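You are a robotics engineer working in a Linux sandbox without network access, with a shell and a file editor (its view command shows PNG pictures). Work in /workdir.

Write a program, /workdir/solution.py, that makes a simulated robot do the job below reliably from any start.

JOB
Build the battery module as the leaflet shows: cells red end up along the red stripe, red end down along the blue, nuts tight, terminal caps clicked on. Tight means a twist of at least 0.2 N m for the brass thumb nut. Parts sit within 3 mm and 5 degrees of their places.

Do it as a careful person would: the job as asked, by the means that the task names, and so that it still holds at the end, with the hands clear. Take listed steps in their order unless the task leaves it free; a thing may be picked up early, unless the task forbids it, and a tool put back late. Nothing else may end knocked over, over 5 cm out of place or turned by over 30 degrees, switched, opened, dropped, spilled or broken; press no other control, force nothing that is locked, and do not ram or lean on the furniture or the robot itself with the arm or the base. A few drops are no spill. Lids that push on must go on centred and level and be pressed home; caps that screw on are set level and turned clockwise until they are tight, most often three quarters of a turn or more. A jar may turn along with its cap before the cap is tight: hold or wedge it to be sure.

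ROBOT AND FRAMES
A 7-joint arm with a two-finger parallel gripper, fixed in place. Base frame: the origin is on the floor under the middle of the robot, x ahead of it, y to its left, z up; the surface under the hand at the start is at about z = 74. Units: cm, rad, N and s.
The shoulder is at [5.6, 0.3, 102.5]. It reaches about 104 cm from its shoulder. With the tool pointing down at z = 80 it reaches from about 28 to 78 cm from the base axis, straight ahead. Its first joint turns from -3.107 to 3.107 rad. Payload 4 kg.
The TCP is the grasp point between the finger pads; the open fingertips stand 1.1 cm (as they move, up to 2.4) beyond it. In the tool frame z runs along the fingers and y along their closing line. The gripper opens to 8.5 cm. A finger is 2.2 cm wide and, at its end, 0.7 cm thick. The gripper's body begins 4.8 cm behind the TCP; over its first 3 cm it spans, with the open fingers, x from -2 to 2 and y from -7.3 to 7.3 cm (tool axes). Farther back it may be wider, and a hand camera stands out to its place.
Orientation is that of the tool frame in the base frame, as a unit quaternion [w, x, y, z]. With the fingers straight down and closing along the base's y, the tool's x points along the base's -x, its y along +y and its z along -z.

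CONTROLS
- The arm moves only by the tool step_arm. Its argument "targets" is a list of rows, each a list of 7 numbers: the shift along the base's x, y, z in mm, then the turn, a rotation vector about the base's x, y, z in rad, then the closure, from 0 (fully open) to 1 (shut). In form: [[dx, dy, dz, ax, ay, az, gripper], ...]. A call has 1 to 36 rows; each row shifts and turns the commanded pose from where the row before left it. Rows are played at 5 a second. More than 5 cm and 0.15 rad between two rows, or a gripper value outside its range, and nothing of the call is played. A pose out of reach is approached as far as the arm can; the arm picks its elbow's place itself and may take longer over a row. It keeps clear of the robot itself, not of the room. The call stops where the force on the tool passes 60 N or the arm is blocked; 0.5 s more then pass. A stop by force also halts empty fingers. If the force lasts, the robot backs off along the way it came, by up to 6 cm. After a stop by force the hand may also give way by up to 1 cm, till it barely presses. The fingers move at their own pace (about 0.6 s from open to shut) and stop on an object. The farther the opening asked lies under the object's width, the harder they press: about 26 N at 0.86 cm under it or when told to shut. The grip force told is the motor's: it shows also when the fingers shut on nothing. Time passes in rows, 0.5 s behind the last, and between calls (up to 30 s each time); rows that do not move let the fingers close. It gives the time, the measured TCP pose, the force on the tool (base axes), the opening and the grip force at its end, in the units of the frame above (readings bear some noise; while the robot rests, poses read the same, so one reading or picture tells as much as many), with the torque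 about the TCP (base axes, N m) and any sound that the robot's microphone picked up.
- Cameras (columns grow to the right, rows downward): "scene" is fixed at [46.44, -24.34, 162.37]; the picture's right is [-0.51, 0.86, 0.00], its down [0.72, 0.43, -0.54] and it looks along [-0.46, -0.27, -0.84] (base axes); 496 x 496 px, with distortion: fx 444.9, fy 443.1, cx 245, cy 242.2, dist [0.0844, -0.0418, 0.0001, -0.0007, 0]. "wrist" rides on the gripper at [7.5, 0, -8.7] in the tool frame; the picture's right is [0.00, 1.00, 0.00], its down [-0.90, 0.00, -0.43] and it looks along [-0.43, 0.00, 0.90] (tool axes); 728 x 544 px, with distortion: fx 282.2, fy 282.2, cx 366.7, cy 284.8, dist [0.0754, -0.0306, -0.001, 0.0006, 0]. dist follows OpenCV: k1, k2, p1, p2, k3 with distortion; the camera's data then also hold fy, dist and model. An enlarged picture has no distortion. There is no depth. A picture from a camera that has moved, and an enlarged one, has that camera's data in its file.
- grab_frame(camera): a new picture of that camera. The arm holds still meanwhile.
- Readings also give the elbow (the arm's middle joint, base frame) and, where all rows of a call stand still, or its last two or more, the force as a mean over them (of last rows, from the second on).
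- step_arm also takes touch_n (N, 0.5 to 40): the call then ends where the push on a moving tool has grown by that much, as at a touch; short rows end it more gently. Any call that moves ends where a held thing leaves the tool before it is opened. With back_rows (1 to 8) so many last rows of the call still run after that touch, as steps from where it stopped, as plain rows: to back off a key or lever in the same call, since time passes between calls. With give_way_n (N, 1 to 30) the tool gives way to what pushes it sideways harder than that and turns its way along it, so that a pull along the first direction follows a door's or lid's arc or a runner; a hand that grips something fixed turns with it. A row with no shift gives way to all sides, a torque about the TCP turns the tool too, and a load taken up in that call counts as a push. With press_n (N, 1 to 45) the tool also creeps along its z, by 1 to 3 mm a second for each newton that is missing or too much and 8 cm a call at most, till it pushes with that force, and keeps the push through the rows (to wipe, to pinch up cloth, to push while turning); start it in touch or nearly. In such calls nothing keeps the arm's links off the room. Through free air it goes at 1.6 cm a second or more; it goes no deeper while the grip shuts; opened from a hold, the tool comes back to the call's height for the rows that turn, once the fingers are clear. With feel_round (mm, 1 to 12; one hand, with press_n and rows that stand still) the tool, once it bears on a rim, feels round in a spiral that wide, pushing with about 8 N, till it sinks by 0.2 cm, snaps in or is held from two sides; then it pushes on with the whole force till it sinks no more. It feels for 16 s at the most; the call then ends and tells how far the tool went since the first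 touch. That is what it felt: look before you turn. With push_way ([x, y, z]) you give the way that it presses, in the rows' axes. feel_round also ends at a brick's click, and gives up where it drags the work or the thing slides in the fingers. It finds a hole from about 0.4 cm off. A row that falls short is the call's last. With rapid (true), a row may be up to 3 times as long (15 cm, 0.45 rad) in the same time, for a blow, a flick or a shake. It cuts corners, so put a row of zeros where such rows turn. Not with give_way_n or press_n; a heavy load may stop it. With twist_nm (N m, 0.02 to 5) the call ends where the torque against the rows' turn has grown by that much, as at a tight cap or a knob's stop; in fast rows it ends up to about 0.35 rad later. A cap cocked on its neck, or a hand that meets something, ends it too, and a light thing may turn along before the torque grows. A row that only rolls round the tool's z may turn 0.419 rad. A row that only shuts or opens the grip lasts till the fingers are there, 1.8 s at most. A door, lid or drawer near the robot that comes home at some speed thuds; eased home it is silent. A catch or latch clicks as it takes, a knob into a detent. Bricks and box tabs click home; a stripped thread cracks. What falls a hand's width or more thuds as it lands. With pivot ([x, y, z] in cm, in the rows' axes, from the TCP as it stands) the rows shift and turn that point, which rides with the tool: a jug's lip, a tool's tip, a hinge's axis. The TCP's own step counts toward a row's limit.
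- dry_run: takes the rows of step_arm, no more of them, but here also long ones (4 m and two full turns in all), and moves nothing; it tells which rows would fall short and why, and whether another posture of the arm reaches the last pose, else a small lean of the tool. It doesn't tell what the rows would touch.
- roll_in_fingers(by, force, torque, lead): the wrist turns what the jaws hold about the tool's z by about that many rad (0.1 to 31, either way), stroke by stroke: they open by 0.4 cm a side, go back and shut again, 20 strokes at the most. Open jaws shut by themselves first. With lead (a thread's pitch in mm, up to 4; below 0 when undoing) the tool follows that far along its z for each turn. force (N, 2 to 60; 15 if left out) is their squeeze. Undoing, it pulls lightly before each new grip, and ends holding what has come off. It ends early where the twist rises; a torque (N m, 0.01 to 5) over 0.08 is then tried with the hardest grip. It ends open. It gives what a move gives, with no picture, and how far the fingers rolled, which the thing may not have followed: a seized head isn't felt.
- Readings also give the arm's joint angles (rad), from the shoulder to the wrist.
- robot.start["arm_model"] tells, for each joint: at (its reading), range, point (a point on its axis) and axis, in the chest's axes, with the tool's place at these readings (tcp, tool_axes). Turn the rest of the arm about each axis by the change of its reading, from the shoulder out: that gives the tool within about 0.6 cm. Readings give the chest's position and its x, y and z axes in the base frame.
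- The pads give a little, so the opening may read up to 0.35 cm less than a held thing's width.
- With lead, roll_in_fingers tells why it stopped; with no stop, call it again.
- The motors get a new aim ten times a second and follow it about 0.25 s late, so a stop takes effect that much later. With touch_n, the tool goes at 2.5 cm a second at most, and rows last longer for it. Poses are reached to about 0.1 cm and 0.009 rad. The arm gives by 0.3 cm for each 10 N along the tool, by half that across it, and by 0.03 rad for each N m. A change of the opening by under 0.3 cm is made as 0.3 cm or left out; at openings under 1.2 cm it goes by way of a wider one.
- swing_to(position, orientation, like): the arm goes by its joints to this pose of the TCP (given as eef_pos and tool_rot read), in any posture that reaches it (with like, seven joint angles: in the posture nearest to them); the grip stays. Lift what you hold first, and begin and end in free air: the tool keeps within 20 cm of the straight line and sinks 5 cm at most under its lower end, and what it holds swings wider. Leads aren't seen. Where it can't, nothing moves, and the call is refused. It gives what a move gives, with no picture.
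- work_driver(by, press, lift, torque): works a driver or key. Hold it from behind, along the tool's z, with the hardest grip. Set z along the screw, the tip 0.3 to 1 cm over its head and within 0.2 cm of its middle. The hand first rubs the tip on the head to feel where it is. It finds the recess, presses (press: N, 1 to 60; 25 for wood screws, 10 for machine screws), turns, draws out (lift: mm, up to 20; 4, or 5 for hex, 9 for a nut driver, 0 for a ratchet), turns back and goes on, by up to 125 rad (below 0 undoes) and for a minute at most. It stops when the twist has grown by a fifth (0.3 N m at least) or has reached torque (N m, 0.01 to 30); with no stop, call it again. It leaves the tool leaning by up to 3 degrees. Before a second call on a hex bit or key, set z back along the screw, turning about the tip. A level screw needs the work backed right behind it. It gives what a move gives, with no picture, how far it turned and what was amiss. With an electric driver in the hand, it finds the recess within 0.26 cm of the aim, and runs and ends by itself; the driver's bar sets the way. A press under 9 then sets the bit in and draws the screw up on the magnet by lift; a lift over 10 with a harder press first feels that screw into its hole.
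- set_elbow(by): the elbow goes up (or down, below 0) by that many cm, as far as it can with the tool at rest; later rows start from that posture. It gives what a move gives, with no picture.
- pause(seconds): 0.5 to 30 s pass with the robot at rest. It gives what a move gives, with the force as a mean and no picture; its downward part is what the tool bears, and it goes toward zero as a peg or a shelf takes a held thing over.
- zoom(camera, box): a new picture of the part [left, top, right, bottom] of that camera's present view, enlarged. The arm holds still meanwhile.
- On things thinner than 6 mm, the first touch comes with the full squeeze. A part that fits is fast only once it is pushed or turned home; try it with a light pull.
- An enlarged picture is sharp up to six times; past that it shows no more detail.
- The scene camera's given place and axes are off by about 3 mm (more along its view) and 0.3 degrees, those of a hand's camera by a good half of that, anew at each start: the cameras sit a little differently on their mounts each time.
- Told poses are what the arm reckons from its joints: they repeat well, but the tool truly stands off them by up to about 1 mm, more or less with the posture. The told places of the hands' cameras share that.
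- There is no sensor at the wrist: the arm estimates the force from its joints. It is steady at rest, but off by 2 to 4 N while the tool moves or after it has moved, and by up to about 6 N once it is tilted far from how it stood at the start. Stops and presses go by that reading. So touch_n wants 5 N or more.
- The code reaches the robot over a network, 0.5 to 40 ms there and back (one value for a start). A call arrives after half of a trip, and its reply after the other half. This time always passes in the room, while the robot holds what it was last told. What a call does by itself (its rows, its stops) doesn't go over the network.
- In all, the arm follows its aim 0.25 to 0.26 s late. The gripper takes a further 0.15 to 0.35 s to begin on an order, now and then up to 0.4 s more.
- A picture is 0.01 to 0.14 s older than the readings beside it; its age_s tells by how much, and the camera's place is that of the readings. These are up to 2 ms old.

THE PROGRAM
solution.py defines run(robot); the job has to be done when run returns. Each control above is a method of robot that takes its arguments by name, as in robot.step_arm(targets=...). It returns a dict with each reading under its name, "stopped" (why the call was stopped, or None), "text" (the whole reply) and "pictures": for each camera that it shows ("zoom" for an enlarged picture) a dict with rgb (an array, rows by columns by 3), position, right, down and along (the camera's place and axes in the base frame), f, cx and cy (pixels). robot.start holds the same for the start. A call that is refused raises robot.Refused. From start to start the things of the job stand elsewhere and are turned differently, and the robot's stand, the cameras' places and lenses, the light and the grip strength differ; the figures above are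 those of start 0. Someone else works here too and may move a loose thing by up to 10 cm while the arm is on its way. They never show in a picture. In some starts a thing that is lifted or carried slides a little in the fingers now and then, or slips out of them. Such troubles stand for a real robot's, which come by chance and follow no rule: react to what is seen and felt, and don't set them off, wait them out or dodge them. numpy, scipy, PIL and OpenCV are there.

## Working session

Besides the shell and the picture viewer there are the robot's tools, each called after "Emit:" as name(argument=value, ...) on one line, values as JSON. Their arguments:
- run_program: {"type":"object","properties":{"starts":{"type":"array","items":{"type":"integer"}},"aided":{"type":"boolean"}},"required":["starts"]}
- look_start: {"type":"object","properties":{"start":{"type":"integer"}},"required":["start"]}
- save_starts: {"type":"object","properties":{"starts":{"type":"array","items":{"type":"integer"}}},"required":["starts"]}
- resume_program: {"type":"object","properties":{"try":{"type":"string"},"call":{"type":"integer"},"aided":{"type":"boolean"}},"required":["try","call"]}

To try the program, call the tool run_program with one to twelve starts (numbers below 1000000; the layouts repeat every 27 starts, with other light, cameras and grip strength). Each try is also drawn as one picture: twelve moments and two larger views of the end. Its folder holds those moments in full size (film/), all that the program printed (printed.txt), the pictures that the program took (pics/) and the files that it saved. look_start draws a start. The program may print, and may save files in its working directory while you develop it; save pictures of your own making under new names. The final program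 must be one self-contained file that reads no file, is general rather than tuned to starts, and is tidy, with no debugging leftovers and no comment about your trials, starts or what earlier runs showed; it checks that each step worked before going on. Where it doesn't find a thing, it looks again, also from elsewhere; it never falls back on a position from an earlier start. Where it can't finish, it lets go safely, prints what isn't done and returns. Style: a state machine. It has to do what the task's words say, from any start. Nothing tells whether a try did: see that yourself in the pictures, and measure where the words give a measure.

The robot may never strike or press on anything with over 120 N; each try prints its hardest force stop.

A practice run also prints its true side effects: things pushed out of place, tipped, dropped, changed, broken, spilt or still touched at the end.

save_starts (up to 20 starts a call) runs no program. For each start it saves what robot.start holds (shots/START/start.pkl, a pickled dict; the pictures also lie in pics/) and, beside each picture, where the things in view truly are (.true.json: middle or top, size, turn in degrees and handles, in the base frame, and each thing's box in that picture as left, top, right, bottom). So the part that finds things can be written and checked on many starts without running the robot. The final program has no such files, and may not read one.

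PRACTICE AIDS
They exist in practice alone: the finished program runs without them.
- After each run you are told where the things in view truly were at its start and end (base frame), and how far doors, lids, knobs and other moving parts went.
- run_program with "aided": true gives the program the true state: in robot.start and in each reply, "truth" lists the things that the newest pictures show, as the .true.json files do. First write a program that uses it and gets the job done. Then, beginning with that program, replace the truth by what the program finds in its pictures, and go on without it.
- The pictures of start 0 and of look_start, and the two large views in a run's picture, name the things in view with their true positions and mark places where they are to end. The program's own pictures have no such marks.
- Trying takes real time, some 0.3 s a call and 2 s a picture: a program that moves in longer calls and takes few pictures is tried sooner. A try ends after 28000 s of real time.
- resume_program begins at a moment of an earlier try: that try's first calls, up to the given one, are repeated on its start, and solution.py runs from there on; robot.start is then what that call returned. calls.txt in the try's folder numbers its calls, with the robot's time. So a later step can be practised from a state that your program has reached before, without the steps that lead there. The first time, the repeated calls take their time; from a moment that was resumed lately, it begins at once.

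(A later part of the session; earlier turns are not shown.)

View /workdir/out/m.png

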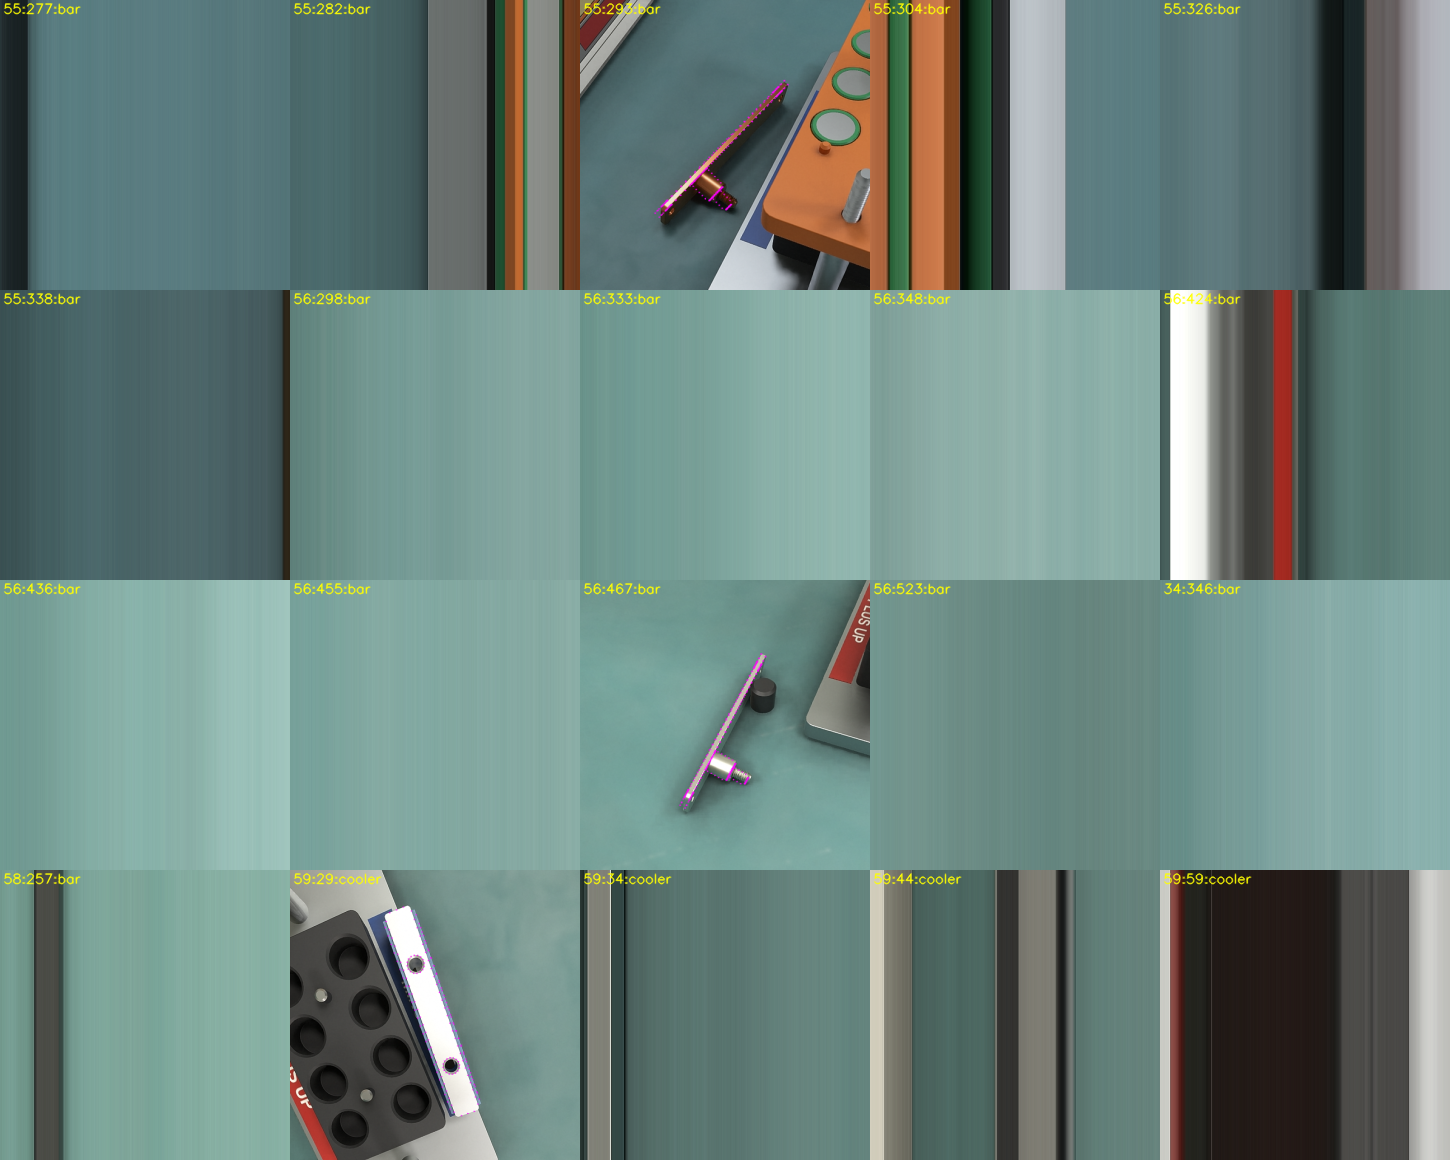

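```bash
cd /workdir && ls . src dev out | head -120 && wc -l src/* && cat src/10_core.py src/20_shapes.py
```

```text
.:
dev
out
pics
runs
shots
solution.py
src
start0
tools

dev:
basic.py
build.py
colplot.py
colstat.py
geofit.py
lib.py
ll.sh
mock.py
replay.py
t_base.py
t_cal.py
t_chain.py
t_col.py
t_pin.py
t_pins.py
t_plan.py
t_rake.py
t_site.py
t_snap.py
t_start.py
t_stray.py
t_survey.py
t_var.py
t_wb.py
tail.py

out:
_sol.py
a.png
b.png
cl0_0.png
cl0_1.png
cl2_0.png
cl2_1.png
cl9_0.png
cl9_1.png
col.png
colrows.pkl
e.py
geo.pkl
job_old.py
k00.png
k01.png
k02.png
k03.png
k04.png
k05.png
k06.png
k07.png
k08.png
k09.png
m.png
src_013
src_018
src_pre4
st1.png
st13.png
st142.png
st4.png
sv0_0.png
sv0_1.png
sv10_0.png
sv10_1.png
sv2_0.png
sv2_1.png
sv3_0.png
sv3_1.png
sv7_0.png
sv7_1.png
sv9_0.png
sv9_1.png
t.py
w00.png
w01.png
w02.png
w03.png
w04.png
w05.png
w06.png
w07.png
w08.png
w09.png
w10.png
w11.png
w12.png
w13.png

src:
10_core.py
20_shapes.py
30_vision.py
40_world.py
50_arm.py
60_plan.py
70_job.py
   235 src/10_core.py
   350 src/20_shapes.py
   395 src/30_vision.py
   408 src/40_world.py
   222 src/50_arm.py
   470 src/60_plan.py
   679 src/70_job.py
  2759 total
"""Builds the battery module of the leaflet with one arm and its cameras.

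Lengths are in cm, angles in rad, forces in N. A pose is a 4x4 matrix.

Parts are found by their colours and measured by fitting their edges. Each one is
taken with a grip that suits both its present and its final place, measured again
in the fingers, lowered by touch and checked in a picture.
"""
import functools
import itertools
import re
from dataclasses import dataclass, field, replace

import cv2
import numpy as np
from scipy.optimize import least_squares
from scipy.spatial import ConvexHull
from scipy.spatial.transform import Rotation

UP = np.array([0.0, 0.0, 1.0])
TABLE = 74.0


# ---------------------------------------------------------------- poses and solids

def turn(vector):
    return Rotation.from_rotvec(vector).as_matrix()


def turn_vector(matrix):
    return Rotation.from_matrix(matrix).as_rotvec()


def pose(place=(0, 0, 0), axes=None):
    result = np.eye(4)
    result[:3, 3] = place
    if axes is not None:
        result[:3, :3] = axes
    return result


def at(x=0.0, y=0.0, z=0.0, yaw=0.0):
    return pose((x, y, z), turn(UP * yaw))


def about_x(angle):
    return pose(axes=turn([angle, 0, 0]))


def about_y(angle):
    return pose(axes=turn([0, angle, 0]))


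def inverse(T):
    return pose(-T[:3, :3].T @ T[:3, 3], T[:3, :3].T)


def carry(T, points):
    return np.asarray(points) @ T[:3, :3].T + T[:3, 3]


def shifted(T, shift):
    return pose(T[:3, 3] + shift, T[:3, :3])


def yaw_of(T):
    return np.arctan2(T[1, 0], T[0, 0])


def wrap(angle):
    return (angle + np.pi) % (2 * np.pi) - np.pi


def unit(vectors):
    vectors = np.asarray(vectors, float)
    return vectors / np.maximum(np.linalg.norm(vectors, axis=-1, keepdims=True), 1e-9)


def distance(a, b):
    return float(np.linalg.norm(np.subtract(a, b)))


def angle_between(a, b):
    return float(np.arccos(np.clip(unit(a) @ unit(b), -1, 1)))


def lean_between(A, B):
    """Angle by which two poses are turned against each other."""
    return float(np.linalg.norm(turn_vector(B[:3, :3] @ A[:3, :3].T)))


def blend(A, B, share):
    """The pose at this share of the way from A to B."""
    spin = turn_vector(B[:3, :3] @ A[:3, :3].T)
    return pose(A[:3, 3] + share * (B[:3, 3] - A[:3, 3]), turn(share * spin) @ A[:3, :3])


def shortest_turn(a, b):
    """Rotation vector that takes direction a to direction b."""
    return unit(np.cross(a, b)) * angle_between(a, b)


def ramp(values, zero, one):
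    return np.clip((values - zero) / (one - zero), 0, 1)


class Solids:
    """A set of boxes and cylinders (round about their own z)."""

    def __init__(self, poses=(), halves=(), rounds=()):
        self.poses = np.reshape(poses, (-1, 4, 4)).astype(float)
        self.halves = np.reshape(halves, (-1, 3)).astype(float)
        self.rounds = np.array(rounds, bool)

    def __add__(self, other):
        return Solids(np.concatenate([self.poses, other.poses]),
                      np.concatenate([self.halves, other.halves]),
                      np.concatenate([self.rounds, other.rounds]))

    def __iter__(self):
        return zip(self.poses, self.halves, self.rounds)

    @staticmethod
    def box(low, high, is_round=False):
        return Solids(pose(np.add(low, high) / 2), np.abs(np.subtract(high, low)) / 2, [is_round])

    def moved(self, T):
        return Solids(T @ self.poses, self.halves, self.rounds)

    def hulls(self, grow=0.0):
        """Corner points of each solid."""
        angles = np.arange(12) * np.pi / 6
        disc = [(np.cos(a), np.sin(a), z) for a in angles for z in (-1, 1)]
        cube = list(itertools.product((-1, 1), repeat=3))
        return [carry(T, np.array(disc if is_round else cube) * (half + grow)) for T, half, is_round in self]

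    def skin(self, pitch):
        """Points spread over the surfaces."""
        points = []
        for T, half, is_round in self:
            axes = [np.linspace(-1, 1, int(np.ceil(2 * h / pitch)) + 1) for h in half]
            grid = np.stack(np.meshgrid(*axes), -1).reshape(-1, 3)
            grid = grid[np.abs(grid).max(1) > 0.999]
            if is_round:
                grid[:, :2] /= np.maximum(1, np.linalg.norm(grid[:, :2], axis=1, keepdims=True))
            points.append(carry(T, grid * half))
        return np.concatenate(points)

    def gap(self, points, limit=5.0):
        """Distance of each point from the nearest solid (negative inside), up to limit."""
        flat = np.reshape(points, (-1, 3))
        low, high = flat.min(0) - limit, flat.max(0) + limit
        gaps = np.full(len(flat), limit)
        for T, half, is_round in self:
            extent = np.abs(T[:3, :3]) @ half
            if np.any(T[:3, 3] + extent < low) or np.any(T[:3, 3] - extent > high):
                continue
            local = np.abs((flat - T[:3, 3]) @ T[:3, :3])
            if is_round:
                out = np.c_[np.hypot(local[:, 0], local[:, 1]) - half[0], local[:, 2] - half[2]]
            else:
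                out = local - half
            gaps = np.minimum(gaps, np.linalg.norm(np.maximum(out, 0), axis=1) + np.minimum(out.max(1), 0))
        return gaps.reshape(np.shape(points)[:-1])

    def crossed(self, starts, ends, grow=-0.03):
        """Which of the segments pass through a solid."""
        starts, ends = np.broadcast_arrays(starts, ends)
        hit = np.zeros(len(starts), bool)
        for T, half, is_round in self:
            half = np.maximum(half + grow, 0.01)
            origin = (starts - T[:3, 3]) @ T[:3, :3]
            way = (ends - starts) @ T[:3, :3]
            way[np.abs(way) < 1e-9] = 1e-9
            near, far = (-half * np.sign(way) - origin) / way, (half * np.sign(way) - origin) / way
            enter, leave = np.maximum(near.max(1), 0), np.minimum(far.min(1), 1)
            if is_round:
                speed = (way[:, :2] ** 2).sum(1)
                closest = -(origin[:, :2] * way[:, :2]).sum(1) / speed
                along = np.clip(closest, enter, np.maximum(enter, leave))
                inside = ((origin[:, :2] + along[:, None] * way[:, :2]) ** 2).sum(1) < half[0] ** 2
                hit |= (enter < leave) & inside
            else:
                hit |= enter < leave
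        return hit


# ---------------------------------------------------------------- the hand's body

FULL_OPENING = 8.52
CAMERA = (7.5, 0.0, -8.7)


def tip_depth(opening):
    """How far the fingertips stand beyond the TCP."""
    return 2.45 - 0.0237 * (opening - 1) ** 2


def finger_solids(opening):
    tip, inner = tip_depth(opening), opening / 2
    solids = Solids()
    for side in (1, -1):
        solids += Solids.box((-1.1, side * inner, tip - 0.7), (1.1, side * (inner + 0.7), tip))
        solids += Solids.box((-1.1, side * inner, tip - 4.2), (1.1, side * (inner + 1.35), tip - 0.7))
    return solids


def knuckle_solids(opening):
    tip, inner = tip_depth(opening), opening / 2
    solids = Solids.box((-2.0, -min(inner + 5.6, 7.3), -8.0), (2.0, min(inner + 5.6, 7.3), -4.8))
    for side in (1, -1):
        solids += Solids.box((-1.9, side * max(inner - 1.0, 0), -4.8),
                             (1.9, side * min(inner + 3.6, 7.3), tip - 4.0))
    return solids


def hand_in_sight(opening):
    """The parts of the hand that the wrist camera sees."""
    tip, inner = tip_depth(opening), opening / 2
    solids = finger_solids(opening) + palm_solids() + Solids.box((-2.0, -4.0, -9.0), (2.0, 4.0, -5.5))
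    for side in (1, -1):
        solids += Solids.box((-1.4, side * (inner + 0.1), -5.5), (1.4, side * min(inner + 3.2, 7.3), tip - 4.7))
        solids += Solids.box((-1.9, side * min(inner + 0.1, 2.6), -9.0), (1.9, side * min(inner + 4.1, 7.6), -4.8))
    return solids


def palm_solids():
    return Solids.box((-3.8, -4.3, -14.0), (3.8, 4.3, -7.8))


def wrist_solids():
    return (Solids.box((3.8, -2.6, -12.5), (10.3, 2.6, -8.0))
            + Solids.box((3.5, -4.7, -18.0), (8.6, 4.7, -13.5))
            + Solids.box((-6.1, -2.6, -12.5), (-3.5, 2.6, -8.0))
            + Solids.box((-4.7, -4.7, -35.0), (4.7, 4.7, -14.0), True))


# ---------------------------------------------------------------- the parts

SOCKETS = [(x, y) for y in (1.8, -1.8) for x in (-3.9, -1.3, 1.3, 3.9)]
TRAY_HOLES = [(x, y) for y in (2.4, -2.4) for x in (-5.4, -1.8, 1.8, 5.4)]
CELL_LENGTH, CELL_RADIUS = 6.5, 0.9
POST_X, POST_TOP = 7.6, 10.0
RED_END_DOWN = at(z=CELL_LENGTH) @ about_x(np.pi)


def sphere_directions(count):
    index = np.arange(count) + 0.5
    z, angle = 1 - 2 * index / count, index * np.pi * (3 - np.sqrt(5))
    return np.c_[np.sqrt(1 - z * z) * np.cos(angle), np.sqrt(1 - z * z) * np.sin(angle), z]


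DIRECTIONS = sphere_directions(400)


def circle(x, y, z, radius, count):
    angles = (np.arange(count) + 0.5) * 2 * np.pi / count
    return np.c_[x + radius * np.cos(angles), y + radius * np.sin(angles), np.full(count, z)]


def lattice(xs, ys, zs):
    return np.stack(np.meshgrid(xs, ys, zs), -1).reshape(-1, 3).astype(float)


def border(length, width, z, pitch, corner=0.0):
    """Points along the sides of a rectangle, and the sides' directions."""
    xs, ys = (np.linspace(corner - size / 2, size / 2 - corner, max(3, int(size / pitch)))
              for size in (length, width))
    long_sides, ends = lattice(xs, (-width / 2, width / 2), z), lattice((-length / 2, length / 2), ys, z)
    ways = [(1, 0, 0)] * len(long_sides) + [(0, 1, 0)] * len(ends)
    return np.vstack([long_sides, ends]), np.array(ways, float)


class Shape:
    """What a part looks like: solids, edges, round walls and patches of colour."""

    def __init__(self):
        self.solids = Solids()
        self.edges = np.zeros((0, 7))        # point, direction, weight
        self.walls = []                      # pose, radius and length of each cylinder
        self.patches = []                    # colour, points, whether they lie beside the part

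    def add_edges(self, points, ways, weight):
        self.edges = np.vstack([self.edges, np.c_[points, ways, np.full(len(points), weight)]])

    def ring(self, x, y, z, radius, weight=1.0):
        points = circle(x, y, z, radius, 16 if radius < 0.5 else 28)
        self.add_edges(points, np.cross(UP, unit(points - (x, y, z))), weight)

    def hole(self, x, y, top, radius, weight=1.0):
        for z in (top, 0.0):
            self.ring(x, y, z, radius, weight)

    def outline(self, length, width, z, corner, y=0.0, weight=1.0):
        points, ways = border(length, width, z, 0.4, corner)
        self.add_edges(points + (0, y, 0), ways, weight)

    def slab(self, length, width, bottom, top, corner):
        self.solids += Solids.box((-length / 2, -width / 2, bottom), (length / 2, width / 2, top))
        self.outline(length, width, top, corner)
        self.outline(length, width, bottom, corner, weight=0.4)

    def rod(self, x, y, bottom, top, radius, top_radius=None):
        chamfer = 0.0 if top_radius is None else radius - top_radius
        self.solids += Solids.box((x - radius, y - radius, bottom), (x + radius, y + radius, top - chamfer), True)
        self.walls.append((at(x, y, bottom), radius, top - chamfer - bottom))
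        self.ring(x, y, top, radius - chamfer)
        self.ring(x, y, bottom, radius, 0.4)

    def paint(self, colour, *points):
        self.patches.append((colour, np.vstack(points), False))

    def surround(self, *points, colour='ground'):
        self.patches.append((colour, np.vstack(points), True))

    def include(self, other, T):
        """Adds another part's solids and edges."""
        self.solids += other.solids.moved(T)
        self.edges = np.vstack([self.edges, np.c_[carry(T, other.edges[:, :3]),
                                                  other.edges[:, 3:6] @ T[:3, :3].T, other.edges[:, 6]]])
        self.walls += [(T @ place, radius, length) for place, radius, length in other.walls]

    def edges_from(self, eye):
        """The fixed edges and the outlines of the round walls, as seen from eye."""
        edges = [self.edges]
        for T, radius, length in self.walls:
            x, y, _ = carry(inverse(T), eye)
            if np.hypot(x, y) > 1.3 * radius:
                heights = np.linspace(0.12, 0.88, max(3, int(length / 0.22))) * length
                for side in (1, -1):
                    angle = np.arctan2(y, x) + side * np.arccos(radius / np.hypot(x, y))
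                    points = carry(T, lattice(radius * np.cos(angle), radius * np.sin(angle), heights))
                    edges.append(np.c_[points, np.tile([*T[:3, 2], 1.0], (len(points), 1))])
        return np.vstack(edges)

    def skin(self):
        return self.solids.skin(0.6)

    def faces(self):
        """The outward directions of the larger faces of the hull: the sides that the part can lie on."""
        hull = ConvexHull(np.vstack(self.solids.hulls()))
        a, b, c = hull.points[hull.simplices.T]
        normals = hull.equations[:, :3]
        areas = (normals @ normals.T > 0.999) @ np.linalg.norm(np.cross(b - a, c - a), axis=1)
        return normals[areas > 0.1 * areas.max()]

    def spots(self):
        return np.vstack([points for _, points, _ in self.patches])

    def sight(self):
        """For each of DIRECTIONS, which spots show their colour."""
        columns = []
        for _, points, beside in self.patches:
            starts, rays = np.tile(points, (len(DIRECTIONS), 1)), np.repeat(DIRECTIONS * 60, len(points), 0)
            if beside:
                hidden = self.solids.crossed(starts - rays, starts + rays, 0.2)
            else:
                hidden = self.solids.crossed(starts + rays / 120, starts + rays, 0.15)
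            columns.append(~hidden.reshape(len(DIRECTIONS), -1))
        return np.hstack(columns)


def away_from(points, holes, radius):
    return points[np.all(np.linalg.norm(points[:, None, :2] - np.array(holes), axis=2) > radius, axis=1)]


def spread(half, count):
    return np.linspace(-half, half, count)


def base_shape():
    shape = Shape()
    shape.slab(19.6, 10.0, 0, 1.2, 1.0)
    shape.slab(11.6, 6.2, 1.2, 3.6, 0.6)
    for x, y in SOCKETS:
        shape.ring(x, y, 3.47, 0.93, 0.6)
    for side in (1, -1):
        shape.outline(11.6, 1.4, 1.2, 0.15, y=4.0 * side)
        shape.rod(2.6 * side, 0, 3.6, 4.5, 0.29, 0.2)
        shape.rod(POST_X * side, 0, 1.2, 7.0, 0.6)
        shape.rod(POST_X * side, 0, 7.0, POST_TOP, 0.3, 0.2)
    shape.paint('dark', lattice(spread(5.3, 7), (-2.6, -1.0, 1.0, 2.6), 3.6), lattice((-5.3, 5.3), (-3.1, 3.1), 1.9))
    shape.paint('metal', lattice((-9.1, -6.6, 6.6, 9.1), (-4.3, -2.2, 2.2, 4.3), 1.2))
    stripe = lattice((-5.2, -4.4, -3.6, 3.6, 4.4, 5.2), (3.75, 4.3), 1.2)
    shape.paint('blue', stripe)
    shape.paint('red', stripe * (1, -1, 1))
    shape.surround(border(21.0, 11.4, (0.1, 1.2), 2.5)[0])
    return shape


def cooler_shape():
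    shape = Shape()
    shape.slab(10.4, 1.3, 0, 2.6, 0.3)
    shape.solids += Solids.box((-5.0, -0.8, 0.1), (5.0, 0.8, 2.5))
    for side in (1, -1):
        shape.ring(2.6 * side, 0, 2.6, 0.42, 2.0)
        shape.ring(2.6 * side, 0, 2.48, 0.3, 0.5)
        for z in (0.1, 2.5):
            points = lattice(spread(4.7, 24), 0.8 * side, z)
            shape.add_edges(points, np.tile((1.0, 0, 0), (len(points), 1)), 0.5)
    shape.paint('metal', lattice((-4.8, -3.8, -1.4, 0, 1.4, 3.8, 4.8), (-0.3, 0.3), (0, 2.6)))
    shape.paint('metal or blue', lattice(spread(4.4, 6), (-0.8, 0.8), (0.7, 1.9)))
    shape.surround(border(11.4, 2.6, (0.1, 2.6), 1.3)[0])
    return shape


def cell_shape():
    shape = Shape()
    shape.rod(0, 0, 0, CELL_LENGTH, CELL_RADIUS)
    shape.edges[:, 6] = 1.0
    shape.ring(0, 0, CELL_LENGTH, 0.66)
    shape.ring(0, 0, CELL_LENGTH, 0.405, 0.5)
    shape.ring(0, 0, 0, 0.736)
    shape.paint('green', *(circle(0, 0, z, CELL_RADIUS, 8) for z in (0.5, 1.4, 2.6, 3.8)))
    shape.paint('not red', circle(0, 0, 0, 0.8, 8))
    shape.paint('red', circle(0, 0, 6.0, CELL_RADIUS, 10), circle(0, 0, CELL_LENGTH, 0.78, 10))
    shape.paint('not cell', circle(0, 0, 0, 0.35, 6), circle(0, 0, CELL_LENGTH, 0.3, 6))
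    shape.surround(*(circle(0, 0, z, 1.35, 10) for z in (0, 3.25, CELL_LENGTH)), colour='not cell')
    return shape


def frame_shape():
    shape = Shape()
    shape.slab(17.6, 6.0, 0, 0.9, 0.7)
    shape.rod(0, 0, 0.9, 3.2, 0.85, 0.75)
    for x, y in SOCKETS:
        shape.hole(x, y, 0.9, 0.95)
    for side in (1, -1):
        shape.hole(POST_X * side, 0, 0.9, 0.32, 2.0)
    faces = lattice(spread(8.2, 12), (-2.5, -0.4, 0.4, 2.5), (0, 0.9))
    shape.paint('orange', away_from(away_from(faces, SOCKETS, 1.25), [(-POST_X, 0), (POST_X, 0)], 0.65))
    shape.surround(border(18.8, 7.2, (0, 0.9), 2.0)[0])
    return shape


def bar_shape():
    shape = Shape()
    shape.slab(11.6, 1.55, 0, 0.3, 0.4)
    shape.rod(2.6, 0, 0.3, 1.6, 0.6, 0.52)
    shape.rod(2.6, 0, 1.6, 2.6, 0.3, 0.2)
    for side in (1, -1):
        shape.hole(5.2 * side, 0, 0.3, 0.235, 2.0)
    shape.paint('bar', away_from(lattice(spread(5.4, 12), (-0.45, 0.45), (0, 0.3)), [(2.6, 0)], 0.8),
                lattice(spread(5.2, 10), (-0.62, 0.62), 0.15))
    shape.paint('not table', circle(2.6, 0, 0.9, 0.5, 8), circle(2.6, 0, 1.3, 0.5, 8), circle(2.6, 0, 2.1, 0.2, 8))
    shape.surround(border(12.5, 2.45, 0.15, 1.0)[0])
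    return shape


def clamp_shape():
    shape = Shape()
    shape.slab(17.6, 5.4, 0, 0.8, 0.7)
    shape.hole(0, 0, 0.8, 0.955)
    for side in (1, -1):
        shape.hole(2.6 * side, -1.8 * side, 0.8, 0.645)
        shape.hole(POST_X * side, 0, 0.8, 0.31, 2.0)
    holes = [(0, 0), (2.6, -1.8), (-2.6, 1.8), (POST_X, 0), (-POST_X, 0)]
    shape.paint('yellow', away_from(lattice(spread(8.2, 10), (-2.2, 0, 2.2), (0, 0.8)), holes, 1.2))
    shape.surround(border(18.8, 6.6, (0, 0.8), 2.0)[0])
    return shape


def nut_shape():
    shape = Shape()
    shape.rod(0, 0, 0.48, 1.4, 1.275, 1.205)
    shape.solids += Solids.box((-0.9, -0.9, 0), (0.9, 0.9, 1.4), True)
    shape.ring(0, 0, 1.315, 1.275, 0.4)
    shape.ring(0, 0, 1.4, 0.347, 2.0)
    shape.paint('yellow', *(circle(0, 0, z, r, 10) for z, r in ((1.4, 0.9), (0.9, 1.29), (0, 0.6))))
    shape.surround(circle(0, 0, 0.2, 1.75, 14), circle(0, 0, 1.4, 1.75, 14))
    return shape


def cap_shape(colour):
    shape = Shape()
    shape.rod(0, 0, 0, 1.5, 0.75, 0.6)
    shape.solids += Solids.box((-0.6, -0.6, 1.35), (0.6, 0.6, 1.5), True)
    shape.ring(0, 0, 1.35, 0.75, 0.7)
    shape.ring(0, 0, 0, 0.33, 1.5)
    shape.paint(colour, circle(0, 0, 1.5, 0.4, 8), circle(0, 0, 0.5, 0.75, 10), circle(0, 0, 1.0, 0.75, 10),
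                circle(0, 0, 0, 0.55, 8))
    shape.surround(circle(0, 0, 0, 1.2, 12), circle(0, 0, 1.4, 1.2, 12))
    return shape


def tray_shape():
    shape = Shape()
    shape.slab(14.8, 8.8, 0, 2.4, 0.6)
    for x, y in TRAY_HOLES:
        shape.ring(x, y, 2.4, 0.97, 0.5)
    top = lattice((-6.9, -3.6, 0, 3.6, 6.9), (-3.9, -1.3, 0, 1.3, 3.9), 2.4)
    shape.paint('metal or cell', top)
    shape.paint('metal', top)
    shape.surround(border(16.0, 10.0, (0, 2.4), 2.0)[0], colour='ground or cell')
    return shape


def rack_shape():
    shape = Shape()
    shape.solids += Solids.box((-6.2, -0.6, 0), (6.2, 0.6, 0.8))
    for side in (1, -1):
        rail = Shape()
        rail.slab(0.95, 16.8, 0, 1.2, 0.2)
        shape.include(rail, at(6.2 * side))
    shape.paint('blue', lattice((-6.2, 6.2), spread(7.8, 11), 1.2))
    shape.paint('blue', lattice(spread(4.8, 7), 0, 0.8))
    shape.surround(lattice((-7.5, -4.9, 4.9, 7.5), (-7.5, -5, -2.5, 2.5, 5, 7.5), 0.6),
                   lattice((-6.2, 6.2), (-9.2, 9.2), 0.6), lattice((-3, 0, 3), (-1.5, 1.5), 0.4), colour='table')
    return shape


def leaflet_shape():
    """The stand with the leaflet. Its origin is the middle of the front foot; it leans toward +y."""
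    face = Shape()
    face.solids += Solids.box((-21.2, 0, -0.4), (21.2, 29.7, 0))
    face.outline(42.4, 29.7, 0, 0.5, y=14.85)
    lean = about_x(1.1)
    shape = Shape()
    shape.include(face, lean)
    shape.solids += Solids.box((-21.2, 6.0, 0), (21.2, 19.0, 11.0))
    shape.paint('not table', carry(lean, lattice(spread(20.0, 11), (0.9, 5.0, 12.0), 0)))
    shape.paint('paper', carry(lean, lattice(spread(20.0, 14), (0.6, 2.0), 0)))
    shape.surround(lattice(spread(20.0, 14), -1.0, 0))
    shape.surround(lattice((-22.6, 22.6), (0, 0.7, 1.5), 0))
    return shape


@dataclass(frozen=True)
class Kind:
    shape: Shape
    count: int
    seed: tuple             # colour by which it is sought, and the heights at which that shows
    rests: tuple            # the poses in which it can stand or lie on the table
    span: float             # turn about the vertical after which it looks the same
    radius: float

    @property
    def pitch(self):
        """Spacing of the places at which it is sought."""
        return float(np.clip(0.1 * self.radius, 0.4, 1.2))

    @property
    def middle(self):
        return self.shape.solids.poses[0, :3, 3]

    def centred(self, place, axes):
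        """The pose with these axes that has the part's middle at a place."""
        return pose(place - axes @ self.middle, axes)


def on_side(radius):
    return at(z=radius) @ about_y(np.pi / 2)


UPRIGHT = np.eye(4)
KINDS = {
    'leaflet': Kind(leaflet_shape(), 1, ('paper', (0.0,)), (UPRIGHT,), 2 * np.pi, 22.0),
    'base': Kind(base_shape(), 1, ('dark', (3.6,)), (UPRIGHT,), 2 * np.pi, 11.0),
    'frame': Kind(frame_shape(), 1, ('orange', (1.5,)), (at(z=0.6),), np.pi, 9.3),
    'clamp': Kind(clamp_shape(), 1, ('yellow', (2.0,)), (at(z=1.2),), np.pi, 9.2),
    'tray': Kind(tray_shape(), 1, ('metal or cell', (2.4,)), (UPRIGHT,), np.pi, 8.6),
    'cell': Kind(cell_shape(), 8, ('cell', (0.9, 3.5, 6.5)), (UPRIGHT, RED_END_DOWN, on_side(0.9)), 0.0, 0.9),
    'cooler': Kind(cooler_shape(), 1, ('metal', (2.6,)), (UPRIGHT,), np.pi, 5.3),
    'bar': Kind(bar_shape(), 2, ('bar', (0.3,)), (UPRIGHT,), 2 * np.pi, 5.9),
    'nut': Kind(nut_shape(), 2, ('yellow', (1.4,)), (UPRIGHT,), 0.0, 1.3),
    'red cap': Kind(cap_shape('red'), 1, ('red', (1.3,)), (UPRIGHT,), 0.0, 0.75),
    'black cap': Kind(cap_shape('dark'), 1, ('dark', (1.3,)), (UPRIGHT,), 0.0, 0.75),
    'rack': Kind(rack_shape(), 1, ('blue', (0.8,)), (UPRIGHT,), np.pi, 10.5),
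}

# The colour by which a part is sought when it has gone astray, then the patches that look like it.
HUES = {
    'cooler': ('metal or blue', 'metal', 'blue', 'bar'),
    'cell': ('green',),
    'frame': ('orange', 'bar'),
    'bar': ('bar', 'metal', 'orange'),
    'clamp': ('yellow',),
    'nut': ('brass',),
    'red cap': ('red',),
    'black cap': ('dark',),
}
```

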